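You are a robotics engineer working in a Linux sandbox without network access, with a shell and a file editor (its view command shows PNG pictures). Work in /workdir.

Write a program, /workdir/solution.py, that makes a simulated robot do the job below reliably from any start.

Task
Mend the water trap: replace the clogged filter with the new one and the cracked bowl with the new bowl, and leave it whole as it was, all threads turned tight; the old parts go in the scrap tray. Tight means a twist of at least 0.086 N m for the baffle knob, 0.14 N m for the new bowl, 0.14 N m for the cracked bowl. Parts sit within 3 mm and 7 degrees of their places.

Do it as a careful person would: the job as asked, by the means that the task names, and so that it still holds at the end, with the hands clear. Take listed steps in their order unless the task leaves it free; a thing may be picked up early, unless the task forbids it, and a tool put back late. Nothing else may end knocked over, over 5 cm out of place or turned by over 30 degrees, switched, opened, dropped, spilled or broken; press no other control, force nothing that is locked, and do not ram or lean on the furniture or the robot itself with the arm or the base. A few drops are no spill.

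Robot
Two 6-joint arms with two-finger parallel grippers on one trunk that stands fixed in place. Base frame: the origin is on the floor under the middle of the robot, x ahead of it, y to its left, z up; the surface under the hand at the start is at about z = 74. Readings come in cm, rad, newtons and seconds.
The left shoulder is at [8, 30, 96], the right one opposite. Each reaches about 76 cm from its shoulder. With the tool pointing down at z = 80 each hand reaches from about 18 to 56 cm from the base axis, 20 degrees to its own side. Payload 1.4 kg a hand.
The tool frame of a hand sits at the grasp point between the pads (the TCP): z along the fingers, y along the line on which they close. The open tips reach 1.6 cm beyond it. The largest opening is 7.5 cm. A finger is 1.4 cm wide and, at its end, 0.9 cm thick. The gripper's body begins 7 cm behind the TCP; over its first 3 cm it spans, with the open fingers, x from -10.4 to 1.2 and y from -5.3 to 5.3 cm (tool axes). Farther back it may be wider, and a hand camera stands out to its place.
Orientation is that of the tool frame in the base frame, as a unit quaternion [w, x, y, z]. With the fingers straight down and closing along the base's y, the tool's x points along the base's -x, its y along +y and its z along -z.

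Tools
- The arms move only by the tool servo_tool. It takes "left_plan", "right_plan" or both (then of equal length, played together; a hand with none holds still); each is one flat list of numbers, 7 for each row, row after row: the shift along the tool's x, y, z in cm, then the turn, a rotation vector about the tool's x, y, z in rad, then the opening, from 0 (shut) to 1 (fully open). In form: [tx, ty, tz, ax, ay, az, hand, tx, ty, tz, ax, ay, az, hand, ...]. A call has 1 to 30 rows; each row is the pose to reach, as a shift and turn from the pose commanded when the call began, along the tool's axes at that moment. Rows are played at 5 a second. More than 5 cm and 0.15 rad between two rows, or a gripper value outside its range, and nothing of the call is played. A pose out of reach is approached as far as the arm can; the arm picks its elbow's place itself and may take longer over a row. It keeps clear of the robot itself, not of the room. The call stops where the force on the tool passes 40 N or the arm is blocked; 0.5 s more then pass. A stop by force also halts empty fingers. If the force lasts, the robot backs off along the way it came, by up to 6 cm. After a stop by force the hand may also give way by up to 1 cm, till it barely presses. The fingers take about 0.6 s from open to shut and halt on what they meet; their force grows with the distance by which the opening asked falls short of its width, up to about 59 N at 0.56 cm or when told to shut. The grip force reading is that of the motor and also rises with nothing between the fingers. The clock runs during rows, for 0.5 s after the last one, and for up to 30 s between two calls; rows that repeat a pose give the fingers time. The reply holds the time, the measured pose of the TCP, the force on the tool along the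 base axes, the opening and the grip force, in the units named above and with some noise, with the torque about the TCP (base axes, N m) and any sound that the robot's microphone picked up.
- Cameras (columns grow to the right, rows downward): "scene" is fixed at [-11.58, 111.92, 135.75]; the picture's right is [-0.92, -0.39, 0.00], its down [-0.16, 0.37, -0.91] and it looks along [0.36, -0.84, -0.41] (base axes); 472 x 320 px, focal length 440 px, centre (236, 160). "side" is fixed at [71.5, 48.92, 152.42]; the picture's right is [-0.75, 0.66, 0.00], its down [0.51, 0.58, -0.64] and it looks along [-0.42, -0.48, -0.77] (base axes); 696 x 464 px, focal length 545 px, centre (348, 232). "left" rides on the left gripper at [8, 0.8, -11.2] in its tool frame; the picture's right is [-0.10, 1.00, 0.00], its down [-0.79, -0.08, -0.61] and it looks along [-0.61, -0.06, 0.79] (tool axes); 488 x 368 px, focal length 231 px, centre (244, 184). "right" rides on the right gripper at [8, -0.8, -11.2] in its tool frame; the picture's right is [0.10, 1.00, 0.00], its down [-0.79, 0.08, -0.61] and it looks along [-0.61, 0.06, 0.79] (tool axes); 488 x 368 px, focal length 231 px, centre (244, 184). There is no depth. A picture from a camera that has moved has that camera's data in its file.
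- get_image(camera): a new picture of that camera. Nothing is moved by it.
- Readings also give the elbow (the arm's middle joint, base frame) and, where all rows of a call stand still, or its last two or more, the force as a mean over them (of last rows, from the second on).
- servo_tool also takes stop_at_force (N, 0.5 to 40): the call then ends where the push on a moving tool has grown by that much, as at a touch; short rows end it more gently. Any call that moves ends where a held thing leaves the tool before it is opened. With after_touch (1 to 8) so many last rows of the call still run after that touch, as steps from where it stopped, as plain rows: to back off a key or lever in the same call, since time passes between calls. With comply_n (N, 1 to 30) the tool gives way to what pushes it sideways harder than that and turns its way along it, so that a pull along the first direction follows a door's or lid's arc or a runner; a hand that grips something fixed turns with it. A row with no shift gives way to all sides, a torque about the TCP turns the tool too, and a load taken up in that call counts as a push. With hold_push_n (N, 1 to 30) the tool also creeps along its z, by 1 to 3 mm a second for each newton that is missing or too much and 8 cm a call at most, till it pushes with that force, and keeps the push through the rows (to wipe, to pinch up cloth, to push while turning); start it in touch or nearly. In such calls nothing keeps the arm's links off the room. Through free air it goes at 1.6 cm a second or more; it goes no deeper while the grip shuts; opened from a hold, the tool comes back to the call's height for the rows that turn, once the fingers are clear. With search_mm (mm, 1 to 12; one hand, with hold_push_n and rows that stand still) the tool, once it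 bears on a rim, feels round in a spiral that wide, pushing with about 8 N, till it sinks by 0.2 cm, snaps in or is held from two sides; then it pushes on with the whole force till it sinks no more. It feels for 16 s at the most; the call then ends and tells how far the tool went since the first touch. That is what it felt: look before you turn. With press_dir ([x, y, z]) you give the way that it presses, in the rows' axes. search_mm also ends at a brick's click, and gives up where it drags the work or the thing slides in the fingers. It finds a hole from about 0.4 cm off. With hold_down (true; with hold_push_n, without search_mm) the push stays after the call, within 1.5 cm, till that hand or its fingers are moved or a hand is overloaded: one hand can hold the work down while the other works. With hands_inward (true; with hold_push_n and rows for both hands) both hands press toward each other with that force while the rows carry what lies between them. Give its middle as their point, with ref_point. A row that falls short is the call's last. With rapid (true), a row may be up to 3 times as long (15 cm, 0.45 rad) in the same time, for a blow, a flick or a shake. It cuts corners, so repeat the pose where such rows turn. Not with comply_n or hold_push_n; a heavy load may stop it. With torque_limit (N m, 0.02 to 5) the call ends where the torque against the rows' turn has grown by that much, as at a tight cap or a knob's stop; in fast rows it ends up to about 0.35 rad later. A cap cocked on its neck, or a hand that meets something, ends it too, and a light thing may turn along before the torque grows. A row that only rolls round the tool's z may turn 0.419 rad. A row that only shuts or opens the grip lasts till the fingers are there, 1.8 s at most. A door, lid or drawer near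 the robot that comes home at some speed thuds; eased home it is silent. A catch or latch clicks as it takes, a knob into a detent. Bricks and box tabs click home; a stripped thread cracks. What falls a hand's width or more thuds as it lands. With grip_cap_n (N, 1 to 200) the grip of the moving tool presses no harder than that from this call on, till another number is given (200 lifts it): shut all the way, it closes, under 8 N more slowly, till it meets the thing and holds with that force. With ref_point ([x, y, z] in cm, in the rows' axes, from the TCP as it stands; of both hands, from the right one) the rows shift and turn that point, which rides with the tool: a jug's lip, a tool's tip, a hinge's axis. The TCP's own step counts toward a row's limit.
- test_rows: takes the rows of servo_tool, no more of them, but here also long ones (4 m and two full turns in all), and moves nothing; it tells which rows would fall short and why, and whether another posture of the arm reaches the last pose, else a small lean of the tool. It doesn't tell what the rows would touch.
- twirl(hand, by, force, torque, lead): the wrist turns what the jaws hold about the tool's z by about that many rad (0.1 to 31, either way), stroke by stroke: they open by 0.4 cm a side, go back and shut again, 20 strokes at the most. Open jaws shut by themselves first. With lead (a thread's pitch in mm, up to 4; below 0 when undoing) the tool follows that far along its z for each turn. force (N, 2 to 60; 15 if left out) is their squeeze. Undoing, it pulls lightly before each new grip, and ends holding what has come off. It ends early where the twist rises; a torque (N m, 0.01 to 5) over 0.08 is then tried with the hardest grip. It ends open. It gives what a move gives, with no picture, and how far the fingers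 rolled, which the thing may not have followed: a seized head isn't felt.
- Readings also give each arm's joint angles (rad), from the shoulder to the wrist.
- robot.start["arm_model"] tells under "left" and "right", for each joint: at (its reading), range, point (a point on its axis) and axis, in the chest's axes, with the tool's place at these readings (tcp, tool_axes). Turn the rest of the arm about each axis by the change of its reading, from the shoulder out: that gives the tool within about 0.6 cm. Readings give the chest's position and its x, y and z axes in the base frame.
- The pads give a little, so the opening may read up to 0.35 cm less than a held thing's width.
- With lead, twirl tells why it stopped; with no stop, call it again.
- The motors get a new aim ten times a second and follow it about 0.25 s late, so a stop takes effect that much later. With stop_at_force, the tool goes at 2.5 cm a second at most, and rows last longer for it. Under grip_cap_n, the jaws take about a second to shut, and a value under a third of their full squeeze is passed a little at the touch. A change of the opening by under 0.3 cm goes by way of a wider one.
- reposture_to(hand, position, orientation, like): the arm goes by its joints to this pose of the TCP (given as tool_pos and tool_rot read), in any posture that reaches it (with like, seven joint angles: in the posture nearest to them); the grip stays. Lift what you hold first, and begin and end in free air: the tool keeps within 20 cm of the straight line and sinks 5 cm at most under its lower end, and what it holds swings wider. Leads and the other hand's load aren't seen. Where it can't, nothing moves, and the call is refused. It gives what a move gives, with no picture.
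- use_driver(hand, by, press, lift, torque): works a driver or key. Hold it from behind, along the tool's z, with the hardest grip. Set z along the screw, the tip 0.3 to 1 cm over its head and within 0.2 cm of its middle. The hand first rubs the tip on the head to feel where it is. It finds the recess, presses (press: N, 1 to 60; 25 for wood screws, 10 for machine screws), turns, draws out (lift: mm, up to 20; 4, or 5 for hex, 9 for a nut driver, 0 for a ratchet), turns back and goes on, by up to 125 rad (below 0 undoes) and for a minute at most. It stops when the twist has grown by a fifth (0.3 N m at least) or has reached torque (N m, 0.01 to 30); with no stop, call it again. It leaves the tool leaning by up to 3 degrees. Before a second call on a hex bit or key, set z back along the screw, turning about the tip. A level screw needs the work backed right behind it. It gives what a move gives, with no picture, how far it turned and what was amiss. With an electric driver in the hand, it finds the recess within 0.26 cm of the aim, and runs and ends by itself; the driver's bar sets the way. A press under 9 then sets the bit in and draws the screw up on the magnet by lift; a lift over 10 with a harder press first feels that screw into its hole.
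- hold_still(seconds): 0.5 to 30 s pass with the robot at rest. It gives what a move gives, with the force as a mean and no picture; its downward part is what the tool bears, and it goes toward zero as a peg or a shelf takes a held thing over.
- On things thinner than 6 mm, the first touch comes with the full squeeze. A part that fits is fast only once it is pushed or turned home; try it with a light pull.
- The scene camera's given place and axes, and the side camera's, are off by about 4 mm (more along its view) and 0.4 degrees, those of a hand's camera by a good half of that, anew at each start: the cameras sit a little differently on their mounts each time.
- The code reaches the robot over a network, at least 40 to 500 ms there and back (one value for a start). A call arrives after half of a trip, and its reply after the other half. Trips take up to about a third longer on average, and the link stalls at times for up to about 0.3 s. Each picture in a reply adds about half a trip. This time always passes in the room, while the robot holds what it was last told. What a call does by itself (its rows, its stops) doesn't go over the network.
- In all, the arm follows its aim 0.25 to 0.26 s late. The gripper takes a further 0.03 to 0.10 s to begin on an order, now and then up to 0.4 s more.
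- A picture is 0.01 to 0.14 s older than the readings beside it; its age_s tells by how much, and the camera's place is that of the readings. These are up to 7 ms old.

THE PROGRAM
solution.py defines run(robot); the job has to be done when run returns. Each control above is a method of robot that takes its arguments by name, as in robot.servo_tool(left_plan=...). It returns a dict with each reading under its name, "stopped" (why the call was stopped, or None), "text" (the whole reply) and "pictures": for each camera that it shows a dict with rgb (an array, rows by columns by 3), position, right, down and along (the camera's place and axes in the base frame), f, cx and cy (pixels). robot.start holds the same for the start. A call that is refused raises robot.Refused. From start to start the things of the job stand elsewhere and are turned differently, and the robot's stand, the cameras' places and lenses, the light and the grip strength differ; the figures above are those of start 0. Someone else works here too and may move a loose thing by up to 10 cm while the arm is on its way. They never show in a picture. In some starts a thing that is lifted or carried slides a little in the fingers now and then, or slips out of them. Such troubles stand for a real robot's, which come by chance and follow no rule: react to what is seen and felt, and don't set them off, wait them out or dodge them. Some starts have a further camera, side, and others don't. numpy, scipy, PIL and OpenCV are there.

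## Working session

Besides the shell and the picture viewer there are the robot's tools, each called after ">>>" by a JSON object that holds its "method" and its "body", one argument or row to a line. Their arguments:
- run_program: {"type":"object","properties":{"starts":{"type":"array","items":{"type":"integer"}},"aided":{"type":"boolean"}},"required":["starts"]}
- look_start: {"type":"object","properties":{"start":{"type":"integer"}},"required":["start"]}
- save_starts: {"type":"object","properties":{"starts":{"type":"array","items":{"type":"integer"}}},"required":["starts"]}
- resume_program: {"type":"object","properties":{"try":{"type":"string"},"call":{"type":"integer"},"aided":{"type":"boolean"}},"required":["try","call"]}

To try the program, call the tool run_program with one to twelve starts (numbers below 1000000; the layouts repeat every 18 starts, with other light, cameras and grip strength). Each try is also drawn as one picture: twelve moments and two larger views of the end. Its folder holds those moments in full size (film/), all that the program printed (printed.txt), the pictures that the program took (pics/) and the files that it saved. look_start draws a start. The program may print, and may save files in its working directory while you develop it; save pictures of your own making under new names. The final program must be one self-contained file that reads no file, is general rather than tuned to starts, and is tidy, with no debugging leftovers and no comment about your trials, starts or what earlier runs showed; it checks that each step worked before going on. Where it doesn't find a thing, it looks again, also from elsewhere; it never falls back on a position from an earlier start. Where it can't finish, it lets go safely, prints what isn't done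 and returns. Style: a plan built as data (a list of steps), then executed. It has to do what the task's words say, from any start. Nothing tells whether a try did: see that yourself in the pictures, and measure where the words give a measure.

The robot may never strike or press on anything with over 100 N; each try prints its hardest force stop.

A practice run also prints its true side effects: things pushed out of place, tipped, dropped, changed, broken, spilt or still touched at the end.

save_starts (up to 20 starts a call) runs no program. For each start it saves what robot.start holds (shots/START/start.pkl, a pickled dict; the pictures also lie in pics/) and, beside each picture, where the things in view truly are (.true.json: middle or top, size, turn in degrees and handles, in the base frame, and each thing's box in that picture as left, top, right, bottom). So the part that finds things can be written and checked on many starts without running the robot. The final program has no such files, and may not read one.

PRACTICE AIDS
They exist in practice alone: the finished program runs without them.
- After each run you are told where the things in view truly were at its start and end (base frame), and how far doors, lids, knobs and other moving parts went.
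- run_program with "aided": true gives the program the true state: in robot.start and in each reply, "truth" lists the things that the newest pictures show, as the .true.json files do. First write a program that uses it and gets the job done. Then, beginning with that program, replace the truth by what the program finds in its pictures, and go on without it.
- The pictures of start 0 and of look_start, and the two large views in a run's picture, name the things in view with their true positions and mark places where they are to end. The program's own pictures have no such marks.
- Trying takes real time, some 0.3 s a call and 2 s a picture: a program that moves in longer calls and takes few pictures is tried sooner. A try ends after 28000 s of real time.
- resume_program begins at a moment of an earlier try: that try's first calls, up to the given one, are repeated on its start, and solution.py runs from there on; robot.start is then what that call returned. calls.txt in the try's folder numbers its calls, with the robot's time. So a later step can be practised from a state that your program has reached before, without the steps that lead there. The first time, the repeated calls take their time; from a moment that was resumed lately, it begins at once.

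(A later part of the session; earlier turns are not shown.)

```bash
cd /workdir && cat src/35_shapes.py src/40_things.py
```

```text
# ---------------------------------------------------------------- shapes and their outlines

def outside(*gaps):
    """Signed distance from a box, given the distances from its faces along each axis."""
    return np.sqrt(sum(np.maximum(gap, 0.0) ** 2 for gap in gaps)) + np.minimum(functools.reduce(np.maximum, gaps), 0.0)


def box_distance(points, half):
    return outside(*(np.abs(points[..., k]) - reach for k, reach in enumerate(half)))


def ring_distance(points, pose, rings):
    """Signed distance from a stack of discs, each as wide as the wider of the two rings that bound it."""
    y = pose.local(points)
    r, h = np.hypot(y[..., 0], y[..., 1]), y[..., 2]
    gap = outside(r - max(radius for _, radius in rings), np.maximum(rings[0][0] - h, h - rings[-1][0]))
    near = gap < 2.0
    if near.any():
        r, h = r[near], h[near]
        gap[near] = np.min([outside(r - max(r0, r1), np.maximum(h0 - h, h - h1))
                            for (h0, r0), (h1, r1) in zip(rings, rings[1:]) if h1 > h0], 0)
    return gap


def ring_points(rings, count=12):
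    angles = np.arange(count) * 2 * np.pi / count
    return np.array([[r * np.cos(a), r * np.sin(a), h] for h, r in rings for a in angles])


@dataclass
class Outline:
    """Points on the edges that a thing shows; inward leads from each to the face with the given shade."""
    points: np.ndarray
    tangents: np.ndarray
    inward: np.ndarray
    shades: np.ndarray
    borders: np.ndarray

    def __getitem__(self, k):
        return Outline(*(column[k] for column in vars(self).values()))

    @staticmethod
    def joined(pieces):
        return Outline(*(np.concatenate([np.broadcast_to(piece[k], piece[0].shape[:1] + ((3,) if k < 3 else ()))
                                         for piece in pieces]) for k in range(5)))


SIGHT_STEPS = np.array([0.2, 0.4, 0.7, 1.0, 1.4, 1.9, 2.5, 3.2, 4.0, 5.0, 6.2, 7.5, 9.0])


def sight_lines(points, eye):
    return points[:, None] + unit(eye - points)[:, None] * SIGHT_STEPS[:, None]


class Round:
    """A solid of revolution. Each corner of its profile is a height, a radius and the next face's shade."""

    def __init__(self, *profile):
        self.corners = np.array([corner[:2] for corner in profile], float)
        self.shades = [corner[2] for corner in profile[:-1]]
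        self.ways = unit(np.diff(self.corners, axis=0))
        self.rings = [tuple(corner) for corner in self.corners[1:-1]]
        self.height, self.radius = self.corners.max(0)

    def outline(self, eye):
        """The edges seen from a point in the solid's own frame."""
        way = eye - EZ * self.height / 2
        seen = self.seen_from(round(angle_between(way, EZ) * 20) / 20, np.exp(round(np.log(norm(way)) * 8) / 8))
        R = turn(EZ * np.arctan2(eye[1], eye[0])).T
        return Outline(seen.points @ R, seen.tangents @ R, seen.inward @ R, seen.shades, seen.borders)

    @functools.lru_cache(maxsize=None)
    def seen_from(self, slant, distance):
        eye = distance * np.array([np.sin(slant), 0.0, np.cos(slant)]) + EZ * self.height / 2
        pieces = []

        def spokes(angles):
            return np.stack([np.cos(angles), np.sin(angles), 0 * angles], -1)

        for k, (h, r) in enumerate(self.corners):
            count = int(max(r * 30, 14)) if r else 0
            angles = np.arange(count) * 2 * np.pi / max(count, 1)
            out = spokes(angles)
            points = out * r + EZ * h
            faces = [(j, sign) for j, sign in ((k - 1, -1), (k, 1)) if 0 <= j < len(self.ways) and self.shades[j]]
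            shown = [(unit(eye - points) * (out * self.ways[j, 0] - EZ * self.ways[j, 1])).sum(1) for j, _ in faces]
            shades = [self.shades[j] for j, _ in faces]
            sharp = len(faces) == 2 and self.ways[k - 1] @ self.ways[k] < 0.5
            for n, (j, sign) in enumerate(faces):
                other = shown[1 - n] if len(faces) == 2 else np.full(count, -1.0)
                if "black" in shades and len(set(shades)) == 2:
                    keep, border = (other <= 0) | (shades[n] == "black"), np.ones(count, bool)
                else:
                    keep, border = (other <= 0) | sharp & (shown[n] > other), other < 0.1
                keep &= (shown[n] > 0) & (len(faces) == 2 or k in (0, len(self.ways)) or self.shades[j] == "pale")
                inward = sign * (out * self.ways[j, 1] + EZ * self.ways[j, 0])
                pieces.append((points[keep], np.cross(EZ, out[keep]), inward[keep], self.shades[j], border[keep]))
        for start, end, way, shade in zip(self.corners, self.corners[1:], self.ways, self.shades):
            if way[0] > 0.05 and shade:
                count = int(norm(end - start) / 0.22) + 1
                h, r = (start + (end - start) * (np.arange(count)[:, None] + 0.5) / count).T
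                cosine = (r + way[1] / way[0] * (eye[2] - h)) / max(eye[0], 1e-6)
                keep = np.abs(cosine) < 1
                for side in (1, -1):
                    out = spokes(side * np.arccos(cosine[keep]))
                    points = out * r[keep, None] + EZ * h[keep, None]
                    pieces.append((points, out * way[1] + EZ * way[0], way[1] * EZ - way[0] * out, shade, True))
        outline = Outline.joined(pieces)
        lines = sight_lines(outline.points, eye)
        radii = np.interp(lines[..., 2], *np.array(self.rings).T, left=0.0, right=0.0)
        return outline[~(np.hypot(lines[..., 0], lines[..., 1]) < radii - 0.04).any(1)]


class Box:
    """An open box, known by its silhouette."""

    def __init__(self, half, heights, shade):
        self.half, (self.foot, self.height), self.shade, self.radius = half, heights, shade, half.min()

    def outline(self, eye):
        pieces = []
        for axis, side in itertools.product((0, 1), (1, -1)):
            out, way = side * np.eye(3)[axis], np.eye(3)[1 - axis]
            length = self.half[1 - axis] - 0.8
            points = out * self.half[axis] + way * np.linspace(-length, length, int(4 * length))[:, None]
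            height = self.height if eye @ out < self.half[axis] else self.foot
            pieces.append((points + EZ * height, way, -out, self.shade, True))
        return Outline.joined(pieces)


# ---------------------------------------------------------------- the things on the bench

@dataclass
class Kind:
    """How a part is gripped and where it belongs. Pinch counts from its foot, other heights from the board.

    On the trap its foot has to slip over an edge at each of the entries, rests at loose, and is home at seat.
    """
    width: float
    pinch: float
    rise: float
    entries: tuple
    loose: float
    seat: float
    pitch: float = 0.0
    tight: float = 0.0
    force: float = 0.0


STUD_TOP = 7.5
BOWL = Kind(width=4.05, pinch=2.9, rise=6.0, entries=(8.0, 3.9), loose=3.4, seat=3.0, pitch=0.2, tight=0.14, force=22.0)
KNOB = Kind(width=2.55, pinch=1.0, rise=4.0, entries=(STUD_TOP,), loose=7.2, seat=6.6, pitch=0.1, tight=0.086, force=35.0)
FILTER = Kind(width=1.85, pinch=1.4, rise=4.5, entries=(STUD_TOP,), loose=4.2, seat=4.2)


def bowl_shape(wall, dome):
    return Round((0.0, 1.85, "black"), (0.0, 2.2, "black"), (1.0, 2.2, "black"), (1.12, 2.09, wall),
                 (5.2, 2.07, wall), (5.5, 1.97, dome), (5.8, 1.66, dome), (6.1, 1.1, dome),
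                 (6.35, 0.36, "amber"), (7.15, 0.34, "amber"), (7.15, 0.0))


def filter_shape(side, end):
    return Round((0.0, 0.33, end), (0.0, 0.95, side), (2.4, 0.95, end), (2.4, 0.33))


KNOB_SHAPE = Round((0.0, 0.3, "blue"), (0.0, 0.8, "blue"), (0.22, 1.26, "blue"), (1.38, 1.28, "blue"), (1.38, 0.31))
HEAD = Round((3.0, 0.0, None), (3.0, 1.76, "pale"), (3.88, 1.76, "pale"), (3.88, 1.46, "black"), (3.88, 1.1, None),
             (4.2, 0.95, None), (4.2, 0.27, "amber"), (7.4, 0.28, "amber"), (STUD_TOP, 0.2, "amber"), (STUD_TOP, 0.0))
HEAD_RINGS = ((0.0, 4.0), (2.6, 4.0), (3.0, 2.8), (3.0, 1.8), (4.0, 1.8), (4.0, 1.0), (4.2, 1.0), (4.2, 0.3), (STUD_TOP, 0.3))
NEST_HALF = np.array([3.4, 3.4, 1.1])
TRAY_HALF = np.array([7.5, 5.5, 2.5])
TRAY_FLOOR = 0.4
LEAFLET_FOOT, LEAFLET_SLOPE = 18.0, 0.55
TABLE_SPAN = np.array([-32.0, 19.0])


@dataclass
class Part:
    """A thing on the bench, seen where a match has enough quality.

    Each of its marks catches the eye: a shade, its height and its radius (below 0 for a hole).
    """
    name: str
    shape: object
    enough: float
    marks: list = None
    kind: Kind = None
    pose: Pose = None
    last_place: np.ndarray = None

    def lose(self, place):
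        self.pose, self.last_place = None, place

    @property
    def middle(self):
        return self.pose.place(EZ * self.shape.height / 2)

    @property
    def upright(self):
        return self.pose.axis[2] > 0.95


class Bench:
    """What is known of the things in the world, and how far points are from them."""

    def __init__(self):
        self.head = Part("trap head", HEAD, 0.35)
        self.tray = Part("scrap tray", Box(TRAY_HALF[:2] - 0.06, (0.2, 2.4), "red"), 0.55, [("red", 1.2, 5.0)])
        self.parts = {part.name: part for part in (
            Part("cracked bowl", bowl_shape("smoky", "amber"), 0.38, [("amber", 5.0, 2.0)], BOWL),
            Part("baffle knob", KNOB_SHAPE, 0.45, [("blue", 0.9, 1.3)], KNOB),
            Part("clogged filter", filter_shape("brown", "brown"), 0.42, [("brown", 1.2, 1.0)], FILTER),
            Part("new filter", filter_shape("pale", "white"), 0.55, [("white", 2.4, -0.4), ("white", 1.5, 0.9)], FILTER),
            Part("new bowl", bowl_shape("clear", "clear"), 0.38, [("amber", 6.7, 0.4), ("black", 0.5, 1.8)], BOWL))}

    @property
    def trap(self):
        return self.head.pose.p

    def in_tray(self, point, margin=0.0):
        return self.tray.pose is not None and bool(np.all(np.abs(self.tray.pose.local(point)[:2]) < TRAY_HALF[:2] - margin))

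    def on_trap(self, part, pose=None):
        pose = pose or part.pose
        return pose is not None and self.head.pose is not None and norm((pose.p - self.trap)[:2]) < 0.8 and pose.p[2] > 2.5

    def loose_things(self):
        """The things that someone may have moved."""
        parts = [part for part in self.parts.values() if part.pose is not None and not self.on_trap(part)]
        return [self.tray] + [part for part in parts if not self.in_tray(part.middle)]

    def level(self, point, part=None):
        """The height of what a thing at this place would stand on."""
        if part is self.parts["cracked bowl"] and self.head.pose is None:
            return BOWL.seat
        if self.in_tray(point) and part is not self.tray:
            return self.tray.pose.p[2] + TRAY_FLOOR
        return 0.0 if np.all(np.abs(point[:2]) < BOARD_HALF) else TABLE_Z

    def resting(self, part, pose):
        """The nearest pose in which a part stands or lies on what is under it."""
        middle = pose.place(EZ * part.shape.height / 2)
        if part is self.tray:
            return Pose(at_height(middle, self.level(middle, part)), turn(EZ * np.arctan2(pose.R[1, 0], pose.R[0, 0])))
        if self.on_trap(part, pose):
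            return along(middle - EZ * part.shape.height / 2)
        standing = abs(pose.axis[2]) > 0.7
        axis = unit(pose.axis * (EZ if standing else EX + EY))
        height = self.level(middle, part) + (part.shape.height / 2 if standing else part.shape.radius - 0.04)
        return along(at_height(middle, height) - axis * part.shape.height / 2, axis)

    def floor_gap(self, points):
        gaps = [points[..., 2] - TABLE_Z, box_distance(points + EZ, np.r_[BOARD_HALF + 0.5, 1.0])]
        if self.tray.pose is not None:
            gaps.append(box_distance(self.tray.pose.local(points), np.r_[TRAY_HALF[:2], TRAY_FLOOR]))
        return np.min(gaps, 0)

    def gap(self, points, without=None):
        gaps = [LEAFLET_FOOT + LEAFLET_SLOPE * points[..., 2] - points[..., 0]]
        if self.head.pose is not None and without is not self.head:
            gaps.append(box_distance(points - self.trap, NEST_HALF))
            gaps.append(ring_distance(points, along(self.trap), HEAD_RINGS))
        if self.tray.pose is not None and without is not self.tray:
            y = self.tray.pose.local(points)
            gaps.append(outside(np.abs(box_distance(y, TRAY_HALF[:2]) + 0.2) - 0.2, y[..., 2] - TRAY_HALF[2]))
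        gaps += [ring_distance(points, part.pose, part.shape.rings) for part in self.parts.values()
                 if part.pose is not None and part is not without]
        return np.min(gaps, 0)


# ---------------------------------------------------------------- grips

PINCH = np.array([-0.15, 0.0, 0.85])
SPINS = np.arange(24) * np.pi / 12
LEANS = np.array([0.0, 0.3, 0.55, 0.85, -0.3, -0.55, -0.8, np.pi / 2, -np.pi / 2])
# Slices through a finger from the tip back: z, how far it reaches along -x, and its thickness.
FINGER_SLICES = ((1.6, 0.7, 0.6), (1.25, 1.25, 0.7), (0.3, 2.2, 0.8), (-0.7, 3.2, 0.9), (-1.5, 3.9, 1.1),
                 (-2.3, 4.8, 1.4), (-3.3, 6.2, 2.0), (-4.2, 7.8, 2.5), (-5.0, 10.2, 3.0))
FINGER_POINTS = np.array([[x, y, z] for z, back, thick in FINGER_SLICES for y in (0.0, thick / 2, thick)
                          for x in np.linspace(0.55, -back, int(back / 1.2) + 2)])
BODY_POINTS = np.array([*itertools.product(np.linspace(-10.8, 1.6, 7), np.linspace(-6.0, 6.0, 7), [-6.4]),
                        *itertools.product((-9.2, -7.5, -5.8), (-2.4, -0.8, 0.8, 2.4), [-4.0]),
                        *itertools.product((-11.0, -4.4, 2.0), (-6.5, 0.0, 6.5), (-10.5,)),
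                        *itertools.product((-10.0, 1.0), (-4.0, 4.0), (-15.0, -20.0)),
                        *[[x, y, z] for x, z in ((5.8, -11.8), (10.0, -9.4), (11.5, -11.7)) for y in (-2.6, 0.0, 2.6)]])
SIGHT_RAYS = np.array([[u, v, 1.0] for u in (-0.9, -0.45, 0.0, 0.45, 0.9) for v in (-0.7, -0.45, -0.2)])


def hand_points(opening):
    finger = FINGER_POINTS + EY * opening / 2
    return np.vstack([finger, finger * [1, -1, 1], BODY_POINTS])


def grip(kind, spin, lean):
    """The tool in the frame of the part that it pinches."""
    R = hand_pose(np.zeros(3), spin, lean).R
    return Pose(EZ * kind.pinch - R @ PINCH, R)


def ease_of(arm, bench, tools, opening, rise, without=None, margin=0.3):
    """How well the hand can come down to each of these poses and go up again; -inf where it cannot."""
    merit = np.full(len(tools.p), -np.inf)
    k = np.nonzero((np.abs(tools.R[:, 2, 1]) < 0.15) & (tools.axis[:, 2] < -0.6))[0]
    k = k[bench.floor_gap(tools[k].place(hand_points(opening))).min(-1) > margin - 0.18]
    if not len(k):
        return merit
    tools = tools[k]
    points = tools.place(hand_points(opening))
    gap = np.min([bench.gap(points + EZ * h, without).min(-1) for h in (0.0, rise / 2, rise)], 0)
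    room = np.minimum(arm.room(tools), arm.room(tools.moved(EZ * rise)))
    camera = tools @ arm.mount
    rays = SIGHT_RAYS @ transposed(camera.R)
    ground = camera.p[:, None] + rays * camera.p[:, None, 2:] / np.maximum(-rays[..., 2:], 0.3)
    sight = (np.all(np.abs(ground[..., :2]) < BOARD_HALF - 1, -1) & (rays[..., 2] < -0.3)).mean(1)
    good = np.minimum(gap / 1.2, 1.0) + np.minimum(room / 0.2, 1.0) + np.minimum(2 * sight, 1.0)
    merit[k] = np.where((gap > margin) & (room > margin / 10), good, -np.inf)
    return merit


def pinched(inside):
    """The pose of a round part in the hand, squared up by the pads and spun so that its y is the tool's."""
    axis = unit(inside.axis * [1, 0, 1])
    return Pose(inside.p, np.column_stack([np.cross(EY, axis), EY, axis]))


def grasps(arm, bench, part, pose, spare):
    """All grips on a part with this pose, the jaws wider than it by spare, and their merits by lean and spin."""
    opening = part.kind.width + spare
    tools = pose @ batch([grip(part.kind, spin, lean) for lean in LEANS for spin in SPINS])
    low = bench.floor_gap(tools.place(hand_points(opening))).min(-1)
    tools = tools.moved(EZ * np.clip(0.22 - low, 0.0, 0.35 if spare > 2.0 else 0.65)[:, None])
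    return tools, ease_of(arm, bench, tools, opening, part.kind.rise, part).reshape(len(LEANS), -1)


def placings(arm, bench, part, site, inside, margin=0.3):
    """The best tool pose that brings a part, held with this pose in the hand, to a site, and its merit."""
    kind = part.kind
    tips = (0.0, 0.25, -0.25) if site.axis[2] > 0.95 and site.p[2] < 1.0 else (0.0,)
    stands = batch([Pose(EZ * part.shape.radius * abs(np.sin(tip)), turn(EZ * spin) @ turn(EY * tip))
                    for tip in tips for spin in SPINS])
    tools = site @ stands @ inside.inverse()
    merit = ease_of(arm, bench, tools, kind.width + 1.6, kind.rise, part, margin) - 8 * np.abs(np.repeat(tips, len(SPINS)))
    merit -= 0.1 * np.abs(wrap(yaw_of(tools) - arm.yaw))
    return tools[merit.argmax()], merit.max()
```

```bash
cd /workdir && cat src/50_sight.py src/55_watch.py
```

```text
# ---------------------------------------------------------------- finding things in pictures

def ramp(x, zero, one):
    return np.clip((x - zero) / (one - zero), 0.0, 1.0)


# How well a pixel has a shade, from the logarithms of its lightness, red and blue against the mat's.
SHADES = {
    "amber": lambda light, red, blue: ramp(blue, -0.25, -0.5) * ramp(red, 0.65, 0.45),
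    "blue": lambda light, red, blue: ramp(blue - red, 0.12, 0.3),
    "red": lambda light, red, blue: ramp(red, 0.33, 0.5) * ramp(blue, -0.55, -0.35),
    "black": lambda light, red, blue: ramp(light, -0.3, -0.8),
    "brown": lambda light, red, blue: ramp(light, 0.5, 0.1) * ramp(red - blue, 0.06, 0.2) * ramp(red, 0.85, 0.65),
    "smoky": lambda light, red, blue: ramp(red - blue, -0.05, 0.12) * ramp(red, 0.75, 0.55),
    "white": lambda light, red, blue: ramp(light, 0.1, 1.3) * ramp(np.abs(red - blue), 0.35, 0.2),
    "pale": lambda light, red, blue: ramp(light, -1.0, -0.6) * ramp(np.abs(red - blue), 0.35, 0.2),
    "clear": lambda light, red, blue: ramp(light, -1.0, -0.6) * ramp(blue - red, -0.12, 0.03) * ramp(blue - red, 0.5, 0.3),
}
SHADE_NAMES = np.array(sorted(SHADES))
RARE_SHADES = np.isin(SHADE_NAMES, ["red", "blue"])
STANDING = np.array([3.0, 3.0, 0.12, 0.012, 0.012, 0.012])
LYING = np.array([3.0, 3.0, 0.12, 0.03, 0.03, 1.0])
MOUNTED = np.array([1.0, 1.0, 1.0, 0.02, 0.02, 0.02])
PINCHED = np.array([0.5, 0.06, 0.5, 0.015, 0.2, 0.015])
PINCHED_STILL = np.array([0.005, 0.005, 0.005, 0.002, 0.002, 0.002])


def lattice(*spans):
    """All shifts within (reach, step) along each of the given directions."""
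    rows = [np.outer(np.arange(-round(reach / step), round(reach / step) + 1) * step, way) for way, reach, step in spans]
    return np.array([sum(row) for row in itertools.product(*rows)])


def around(reach, step):
    return lattice((EX, reach, step), (EY, reach, step))


@dataclass
class Match:
    """A pose for a thing, how well the pictures bear it out, and the share of its outline that is in view."""
    pose: Pose = None
    quality: float = 0.0
    shown: float = 0.0

    @property
    def worth(self):
        return self.quality * min(self.shown / 0.6, 1.0)


class Sight:
    """Lays the outlines of things on one view."""

    def __init__(self, view, mat, bench, load=None):
        self.view, self.bench, self.load = view, bench, load
        self.sharp = np.log(view.rgb + 25)
        plain = cv2.medianBlur(view.rgb.astype(np.uint8), 3).astype(np.float32)
        self.plain = np.log(cv2.morphologyEx(plain, cv2.MORPH_OPEN, np.ones((3, 3), np.uint8)) + 25)
        raw, rel = np.log(plain + 6), np.log((plain + 6) / (mat + 6)).astype(np.float32)
        light = rel.mean(-1)
        tints = [rel[..., k] - rel[..., 1] for k in (0, 2)]
        glare = (light > 0.75) & (np.abs(raw[..., 0] - raw[..., 2]) < np.abs(tints[0] - tints[1]))
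        tints = [np.where(glare, raw[..., k] - raw[..., 1], tint) for k, tint in zip((0, 2), tints)]
        self.shades = np.stack([SHADES[name](light, *tints) for name in SHADE_NAMES], -1)

    def in_view(self, points):
        """Whether points are in the picture and not behind the own fingers."""
        view = self.view
        uv, hand = view.pixels(points), view.tool.local(points)
        between = (np.abs(hand[..., 1]) < view.opening / 2 + 0.15) & (hand[..., 2] > -5.0) & (np.abs(hand[..., 0]) < 4.0)
        return view.shows(uv) | between & view.frames(uv)

    def edges(self, part, pose, every=1):
        """The outline of a part that nothing hides, in the world, with its normals in the picture."""
        view = self.view
        whole = part.shape.outline(pose.local(view.pose.p))[::every]
        points = pose.place(whole.points)
        uv = view.pixels(points)
        normals = unit(view.pixels(points + 0.01 * whole.tangents @ pose.R.T) - uv)[:, ::-1] * [1, -1]
        normals *= -np.sign(((view.pixels(points + 0.01 * whole.inward @ pose.R.T) - uv) * normals).sum(1))[:, None]
        lines = sight_lines(points, view.pose.p)
        clear = self.bench.gap(lines, part).min(1) > -0.05
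        if self.load and self.load[0] is not part:
            clear &= ring_distance(lines, self.load[1], self.load[0].shape.rings).min(1) > 0.1
        edges = Outline(points, normals, whole.inward, np.searchsorted(SHADE_NAMES, whole.shades), whole.borders)
        return edges[clear], max(len(points), 1)

    def shown(self, part, pose):
        edges, count = self.edges(part, pose, 4)
        return self.in_view(edges.points).sum() / count

    def scores(self, part, pose, shifts):
        """How well the outline lies on the picture at each of these shifts of a pose."""
        edges, count = self.edges(part, pose, 2)
        points = edges.points + shifts[:, None]
        uv, seen = self.view.pixels(points), self.in_view(points)
        inner, outer = uv - 2.0 * edges.tangents, uv + 2.0 * edges.tangents
        step = np.sqrt((self.view.pick(self.plain, inner) - self.view.pick(self.plain, outer)) ** 2 @ np.ones(3))
        shade = self.view.pick(self.shades, inner, edges.shades)
        drop = edges.borders * (shade - self.view.pick(self.shades, outer, edges.shades))
        return ((np.tanh(step / 0.3) * shade + 0.5 * drop) * seen).sum(1) / np.maximum(seen.sum(1), 0.6 * count)

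    def measure(self, part, pose, pivot, reach):
        """How far the picture's edges lie from an outline, and how that changes as it moves, turns or swells."""
        view = self.view
        edges, count = self.edges(part, pose)
        edges = edges[self.in_view(edges.points)]
        uv, normals = view.pixels(edges.points), edges.tangents
        found, strength = view.edges(self.sharp, uv, normals, reach, 0)
        moves = [np.broadcast_to(way, edges.points.shape) for way in np.eye(3)]
        moves += [np.cross(way, edges.points - pivot) for way in np.eye(3)]
        J = np.stack([((view.pixels(edges.points + 1e-3 * move) - uv) * normals).sum(1) * 1e3 for move in moves]
                     + [1.0 * edges.borders], 1)
        inner, outer = (ramp(view.pick(self.shades, uv + way * normals, edges.shades), 0.1, 0.6) for way in (-2.0, 3.5))
        shade = inner * (1 - outer * edges.borders * RARE_SHADES[edges.shades])
        self.last = edges  # DEV
        return found, J, strength * (np.abs(found) < reach - 0.1), shade, edges.borders, np.full(len(uv), 1 / count)

    def spots(self, shade, height, radius):
        """Pixels at which a mark may be, the likeliest first."""
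        view = self.view
        image = self.shades[..., np.searchsorted(SHADE_NAMES, shade)]
        uv = np.stack(np.meshgrid(*(np.arange(n) + 0.5 for n in image.shape[::-1])), -1)[::2, ::2]
        places = view.on_level(uv, height)
        size = abs(radius) * view.f / np.maximum(view.pose.local(places)[..., 2], 1.0)
        scales = abs(radius) * view.f / np.array([45.0, 30.0, 20.0, 13.0])
        if radius < 0:
            filled = [cv2.morphologyEx(image, cv2.MORPH_CLOSE, np.ones((int(3 * s) | 1,) * 2, np.uint8)) for s in scales]
            blobs = [cv2.blur((full - image) * full, (3, 3)) for full in filled]
        else:
            image = image * (view.hidden == 0)
            blobs = [cv2.blur(image, (int(1.6 * s) | 1,) * 2) - cv2.blur(image, (int(3.6 * s) | 1,) * 2) for s in scales]
        blobs = np.choose(np.abs(np.log(size[..., None] / scales)).argmin(-1), [blob[::2, ::2] for blob in blobs])
        blobs *= (TABLE_SPAN[0] < places[..., 0]) & (places[..., 0] < TABLE_SPAN[1]) & (size > 0.8 * scales[0]) & view.shows(uv)
        found = []
        while len(found) < 4 and blobs.max() > 0.06:
            k = np.unravel_index(blobs.argmax(), blobs.shape)
            found.append(uv[k])
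            blobs[np.linalg.norm(uv - uv[k], axis=-1) < max(2.5 * size[k], 12)] = 0.0
        return found

    def proposals(self, part, lying):
        """Rough poses for a part that stands or lies anywhere in the view, with their scores."""
        view, bench = self.view, self.bench
        for shade, height, radius in part.marks:
            above = part.shape.radius if lying else height
            for uv in self.spots(shade, above, radius):
                floor = bench.level(view.on_level(uv, above), part)
                at = view.on_level(uv, floor + above)
                if lying:
                    guesses = [along(at - heading(angle) * height, heading(angle)) for angle in SPINS[::2]]
                else:
                    guesses = [Pose(at_height(at, floor), turn(EZ * angle)) for angle in SPINS[:1 if part.kind else 12]]
                yield rough([self], part, guesses, around(0.3 + 0.45 * abs(radius), 0.18 if part.kind else 0.4))

    def recheck(self, part, pose, reach):
        """The match for a part that rests within reach of a pose."""
        pose = self.bench.resting(part, pose)
        return match([self], part, [pose], around(reach, 0.14), STANDING if part.kind and abs(pose.axis[2]) > 0.7 else LYING)


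def rough(sights, part, guesses, shifts):
    """The best of the guessed poses, each moved by each of the shifts, and its score."""
    scores = np.mean([[sight.scores(part, guess, shifts) for guess in guesses] for sight in sights], 0)
    guess, shift = np.unravel_index(scores.argmax(), scores.shape)
    return guesses[guess].moved(shifts[shift]), scores.max()


def refine(sights, part, pose, spread, axes=np.eye(3)):
    """Lays a part's outline on the edges in the pictures. The spread along these axes holds it near the pose."""
    half = Pose(EZ * part.shape.height / 2, np.eye(3))
    middle = prior = pose @ half
    weights, swell = np.diag(1 / np.r_[spread, 0.3]) @ block_diag(axes.T, axes.T, 1.0), 0.0
    for reach in (3.0, 2.0, 1.5, 1.5):
        found, J, strength, shade, borders, share = map(np.concatenate, zip(
            *(sight.measure(part, middle @ half.inverse(), middle.p, reach) for sight in sights)))
        if len(found) < 15:
            return Match()
        trust = ramp(strength, 0.02, 0.1) * np.where(borders, 1.0, 0.4) * 300 * share
        off, step = np.r_[prior.gap_to(middle), 0.0], np.r_[np.zeros(6), swell]
        for _ in range(5):
            w = trust / (1 + ((found - J @ step) / (0.35 * reach)) ** 2)
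            step = np.linalg.solve((J.T * w) @ J + weights.T @ weights, (J.T * w) @ found - weights.T @ weights @ off)
        middle, swell = middle.nudged(step[:6]), step[6]
    hit, say = ramp(strength, 0.02, 0.06) * ramp(np.abs(found - J @ step), 1.1, 0.6), np.where(borders, 1.0, 0.3)
    sights[0].fit = (hit, shade)  # DEV
    return Match(middle @ half.inverse(), np.average(hit, weights=say) * np.average(shade, weights=say), share.sum())


def match(sights, part, guesses, shifts, spread, axes=np.eye(3)):
    pose, score = rough(sights, part, guesses, shifts)
    return refine(sights, part, pose, spread, axes) if score > 0.1 else Match()


def support(sights, part, pose):
    """How much these sights speak for or against a part near a pose, and the pose that the best one gives."""
    votes = []
    for sight in sights:
        weight = ramp(sight.shown(part, pose), 0.3, 0.8) * min(25.0 / norm(pose.p - sight.view.pose.p), 1.0) ** 2
        if weight > 0.1:
            found = sight.recheck(part, pose, 0.5 if sight.view.fixed else 0.9)
            votes.append((weight * (found.quality - part.enough), found.pose or pose))
    return sum(vote for vote, _ in votes), max(votes, key=lambda vote: vote[0], default=(0.0, pose))[1]


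def best_place(sights, part, postures=(False, True)):
    """How much these sights speak for the likeliest place of a part, and its pose there."""
    best = (0.0, None)
    best_place.all = []  # DEV
    for lying in postures:
        proposals = [(score, pose, sight) for sight in sights for pose, score in sight.proposals(part, lying)]
        matches = [sight.recheck(part, pose, 0.15) for _, pose, sight in sorted(proposals, key=lambda p: -p[0])[:16]]
        poses = []
        for found in sorted(matches, key=lambda found: -found.worth):
            if found.worth > 0.7 * part.enough and all(norm(found.pose.p - pose.p) > 0.6 for pose in poses):
                if not part.kind or sights[0].bench.gap(found.pose.place([EZ * part.shape.height / 2]), part)[0] > 0.3:
                    poses.append(found.pose)
        votes = [support(sights, part, pose) for pose in poses[:5]]
        best_place.all += [(v[0], lying, v[1]) for v in votes]  # DEV
        best = max([best] + votes, key=lambda vote: vote[0])
        if best[0] > 0.25 or not part.kind:
            break
    return best


# ---------------------------------------------------------------- moving and looking

PARKING = np.array([22.0, 42.0, 98.0])
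SURVEY = (((40.0, 2.0, 90.0), 0.0), ((40.0, 8.0, 90.0), -0.9), ((31.0, 7.0, 93.0), 0.2),
          ((43.0, 14.0, 91.0), 0.5), ((42.0, 28.0, 92.0), -0.6), ((29.0, 27.0, 95.0), 0.1))
SURVEY_SHIFTS = (((0.0, 0.0, 0.0), 0.0), ((-3.0, 9.0, 0.0), 0.6), ((7.0, 7.0, -1.0), -0.5))
HEAD_TOP = np.array([[r * np.cos(a), r * np.sin(a), 2.9] for r in np.arange(2.0, 2.8, 0.15) for a in np.arange(0, 6.28, 0.07)])


@dataclass
class Hold:
    arm: Arm
    part: Part
    inside: Pose


class Mover:
    """Both arms at the bench, one at work and the other waiting at the side."""

    def __init__(self, robot):
        self.arms = [Arm(robot, name, (43.0, 0.0, 75.0)) for name in ("right", "left")]
        self.bench = Bench()
        self.held = None
        for arm in self.arms:
            arm.mount = fit_mount(View(robot.start["pictures"][arm.name]), arm.side)[0]

    def travel(self, arm, goal, opening=None):
        """Takes one hand to a pose in free air, clear of all things."""
        for other in self.arms:
            if other is not arm and not other.parked:
                self.park(other)
        arm.parked = False
        self.swing_over(arm, goal, opening)

    def park(self, arm):
        self.swing_over(arm, hand_pose(PARKING * [1, arm.side, 1] - arm.calibration.board, 0.0))
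        arm.parked = True

    def swing_over(self, arm, goal, opening=None):
        end = arm.joints_for(goal)
        if arm.chain.room(end) < 0:
            raise Trouble(f"the {arm.name} arm does not reach {np.round(goal.p, 1)}")
        points = hand_points(max(arm.width, opening or 0.0))
        if self.held and self.held.arm is arm:
            points, opening = np.vstack([points, self.held.inside.place(ring_points(self.held.part.shape.rings))]), None
        ways = []
        for lift in (0.0, 0.07, 0.15, 0.25, 0.4):
            path = arm.arch(end, lift)
            swept = batch([arm.calibration.predict(q, arm.way)[0] for q in path]).place(points)
            gap, room = np.minimum(self.bench.gap(swept), self.bench.floor_gap(swept)).min(-1), arm.chain.room(path)
            short = min(gap.min() - min(gap[0] - 0.15, gap[-1] - 0.15, 2.3), 25 * (room.min() - min(room[0], 0.02, room[-1])) + 0.1)
            ways.append((min(short, 0.0), path))
            if short >= 0:
                break
        short, path = max(ways, key=lambda way: way[0])
        LOG('travel', arm.name, goal.p, 'yaw %.1f' % yaw_of(goal), 'lift', len(ways), 'short %.2f' % short)  # DEV
        if short < -1.2:
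            raise Trouble(f"the {arm.name} hand finds no clear way to {np.round(goal.p, 1)}")
        if not arm.follow(path, opening=opening):
            raise Trouble(f"the {arm.name} arm was stopped on its way: {arm.stopped}")

    def glide_to(self, arm, goal, speed=7.0):
        if not arm.go(goal, speed=speed):
            raise Trouble(f"the {arm.name} hand was stopped near {np.round(goal.p, 1)}: {arm.stopped}")

    @staticmethod
    def raised(arm, tool, least, most):
        """The pose that lies as far over a tool pose, within these bounds, as the arm reaches with ease."""
        poses = batch([tool.moved(EZ * rise) for rise in np.linspace(least, max(least, most), 7)])
        return poses[max(int(np.cumprod(arm.room(poses) > 0.03).sum()) - 1, 0)]


class Watcher(Mover):
    """Keeps what is known of the bench up to date with the hands' cameras."""

    def sight(self, arm, view):
        load = (self.held.part, view.tool @ self.held.inside) if self.held and self.held.arm is arm else None
        return Sight(view, np.median(arm.mat_colours, 0), self.bench, load)

    def look(self, arm):
        return self.sight(arm, arm.look())

    def survey(self, arm, shift, swivel):
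        """Looks over one side of the table, and ties the arm's world frame to the board."""
        views = []
        for k, (place, yaw) in enumerate(SURVEY):
            goal = hand_pose(np.add(place, shift) * [1, arm.side, 1] - arm.calibration.board, (yaw + swivel) * arm.side)
            if arm.room(goal) > 0.01:
                self.travel(arm, goal, FULL_OPENING)
                views.append(arm.look())
            fixed = [view for view in views if view.fixed]
            if fixed and k in (2, len(SURVEY) - 1):
                offset = board_offset(fixed, 1 if arm.anchored else 7)
                arm.calibration.board += offset
                arm.anchored = True
                for view in views:
                    view.pose, view.tool = view.pose.moved(-offset), view.tool.moved(-offset)
        for other in self.arms:
            if not other.mat_colours:
                other.calibration.board = arm.calibration.board.copy()
        return [self.sight(arm, view) for view in views] if arm.anchored else []

    def find(self, parts):
        """Looks over the whole table, from ever other places, till these parts are found."""
        for shift, swivel in SURVEY_SHIFTS:
            sights = [sight for arm in sorted(self.arms, key=lambda arm: arm.parked) for sight in self.survey(arm, shift, swivel)]
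            if all(arm.anchored for arm in self.arms):
                parts = [part for part in parts if not self.spot(part, sights)]
            if not parts:
                return
        raise Trouble("not found: " + ", ".join(part.name for part in parts))

    def spot(self, part, sights, least=0.05, postures=(False, True)):
        """Takes the pose of a part from the place that these sights speak for. False where there is none."""
        if self.bench.head.pose is None and part.name == "cracked bowl":
            postures = (False,)
        votes, pose = best_place(sights, part, postures)
        LOG('spot', part.name, '%.2f' % votes, pose and (pose.p, pose.axis), pose and ERR(self, part, pose))  # DEV
        if votes < least:
            return False
        part.pose = self.bench.resting(part, pose)
        if self.bench.head.pose is None and part.name == "cracked bowl":
            self.bench.head.pose = along(at_height(pose.p, 0.0))
        return True

    def view_from_two_sides(self, point, height):
        """Two sights of a place from a hand that hovers over it, turned far apart."""
        best = (-np.inf,)
        for arm in [self.held.arm] if self.held else self.arms:
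            offsets = np.vstack([np.zeros(3), *(unit(at_height(arm.shoulder - point, 0.0)) * d for d in (-8, -4, 4, 8, 14))])
            offsets, yaws = map(np.array, zip(*itertools.product(offsets, arm.bearing(point) + np.linspace(-2, 2, 17))))
            tools = batch([hand_pose(at_height(point, height) + offset, yaw) for offset, yaw in zip(offsets, yaws)])
            merit = ease_of(arm, self.bench, tools, FULL_OPENING, 0.0, margin=1.0) - 0.25 * np.linalg.norm(offsets, axis=1)
            pairs = merit + merit[:, None] + 1.5 * np.minimum(np.abs(yaws - yaws[:, None]), 2.0) - 1.5 * arm.parked
            pairs -= 0.05 * np.abs(wrap(yaws - arm.yaw))[:, None]
            if pairs.max() > best[0]:
                best = (pairs.max(), arm, tools[np.array(np.unravel_index(pairs.argmax(), pairs.shape))])
        if len(best) == 1:
            return []
        sights, arm = [], best[1]
        for k in range(2):
            self.travel(arm, best[2][k], FULL_OPENING)
            sights.append(self.look(arm))
        return sights

    def search(self, part):
        """Finds a part that is not where it was: near its last place, else anywhere."""
        bench = self.bench
        if part.pose is not None:
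            part.lose(part.middle)
        LOG('search', part.name, part.last_place)  # DEV
        if part.last_place is not None:
            sights = self.view_from_two_sides(part.last_place, 14.5)
            near_trap = part.kind and norm((part.last_place - bench.trap)[:2]) < 3.0
            if sights and (near_trap and self.gauge(part, sights) or self.spot(part, sights, 0.12)):
                return
        self.find([part])

    def confirm(self, part, sight, reach):
        """Refines the pose of a part that is about where it was. False where it is not seen there."""
        found = sight.recheck(part, part.pose, reach)
        LOG('   confirm', part.name, 'q %.2f shown %.2f' % (found.quality, found.shown), found.pose and (found.pose.p - part.pose.p, ERR(self, part, found.pose)))  # DEV
        if found.quality < 0.85 * part.enough or found.shown < 0.25:
            return False
        rest = self.bench.resting(part, found.pose)
        part.pose = Pose(at_height(rest.p, part.pose.p[2]), rest.R) if self.bench.on_trap(part) else rest
        return True

    def notice(self, sight, but=None):
        """Whether a loose thing shows somewhere else than it was."""
        moved = False
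        for part in self.bench.loose_things():
            if part is not but and part.pose is not None and support([sight], part, part.pose)[0] <= 0:
                before = part.pose
                if self.spot(part, [sight], 0.12, (False,)) and norm(part.pose.p - before.p) > 0.8:
                    LOG('NOTICED', part.name, before.p, part.pose.p)  # DEV
                    moved = True
        return moved

    def gauge(self, part, sights):
        """Measures where on the trap's stud a part sits. False where it is not seen there."""
        kind, bench = part.kind, self.bench
        low, high = (kind.seat - 0.15, kind.entries[-1] + 0.3) if kind else (0.0, 0.0)
        shifts = lattice((EX, 0.39, 0.13), (EY, 0.39, 0.13), (EZ, (high - low) / 2, 0.15))
        found = match(sights, part, [along(at_height(bench.trap, (low + high) / 2))], shifts, MOUNTED if kind else STANDING)
        LOG('   gauge', part.name, 'q %.2f shown %.2f' % (found.quality, found.shown), found.pose and (found.pose.p - bench.trap, found.pose.axis[:2], ERR(self, part, found.pose)))  # DEV
        if found.quality < 0.75 * part.enough or found.shown < 0.5:
            return False
        axis = found.pose.place(EZ * (part.shape.height / 2 if kind else STUD_TOP - 1.0))
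        part.pose = along(at_height(axis, found.pose.p[2]))
        bench.head.pose = along(at_height(axis, 0.0))
        return True

    def inspect(self, part):
        """Looks at what is uppermost on the trap from two sides. False where that is not this part."""
        top = part.kind.loose + part.shape.height if part.kind else STUD_TOP
        sights = self.view_from_two_sides(self.bench.trap, max(top, STUD_TOP) + 3.4)
        for sight in sights:
            self.notice(sight, part)
        return bool(sights) and self.gauge(part, sights)

    def check_grip(self):
        """Notes where the held part has slipped out of the fingers."""
        held = self.held
        if held and held.arm.width < 0.45 * held.part.kind.width:
            self.held = None
            held.part.lose(held.arm.pose.p)
            raise Trouble(f"the {held.part.name} slipped out of the fingers")

    def sits_still(self, sight):
        """Whether the held part sits in the fingers as it did; where not, its new pose is taken."""
        self.check_grip()
        part, tool = self.held.part, sight.view.tool
        before = tool @ self.held.inside
        same = refine([sight], part, before, PINCHED_STILL, tool.R)
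        tips = [tool @ Pose(PINCH - R @ PINCH, R) @ self.held.inside for R in (turn(EY * a) for a in np.arange(-4, 5) * 0.13)]
        shifts = lattice((tool.R[:, 0], 1.0, 0.17), (tool.R[:, 2], 1.5, 0.17)) - EZ * 0.5
        found = match([sight], part, tips, shifts, PINCHED, tool.R)
        LOG('   in hand', part.name, 'same q %.2f' % same.quality, 'free q %.2f' % found.quality, found.pose and (before.gap_to(found.pose).reshape(2, 3) @ tool.R).ravel(), 'err', ERR(self, part, before), 'w %.2f' % self.held.arm.width)  # DEV
        if found.quality < max(same.quality + 0.1, 0.75 * part.enough):
            return True
        gap = before.gap_to(found.pose)
        self.held.inside = pinched(tool.inverse() @ found.pose)
        LOG('SLID', part.name, gap, ERR(self, part, found.pose))  # DEV
        return False

    def head_follows(self, before, after):
        """Whether the trap's head stays put in the picture, though the hand has risen."""
        points = self.bench.trap + HEAD_TOP
        points = points[ring_distance(sight_lines(points, after.view.pose.p), after.load[1], after.load[0].shape.rings).min(1) > 0.3]
        first, second = before.view.pixels(points), after.view.pixels(points)
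        seen = before.view.shows(first) & after.view.shows(second)
        patch = before.view.sample(before.sharp, first[seen])
        still, risen = (np.abs(after.view.sample(after.sharp, uv[seen]) - patch).sum() for uv in (second, first))
        LOG('   head', seen.sum(), 'still %.1f risen %.1f' % (still, risen))  # DEV
        return seen.sum() > 30 and risen < 0.5 * still
```

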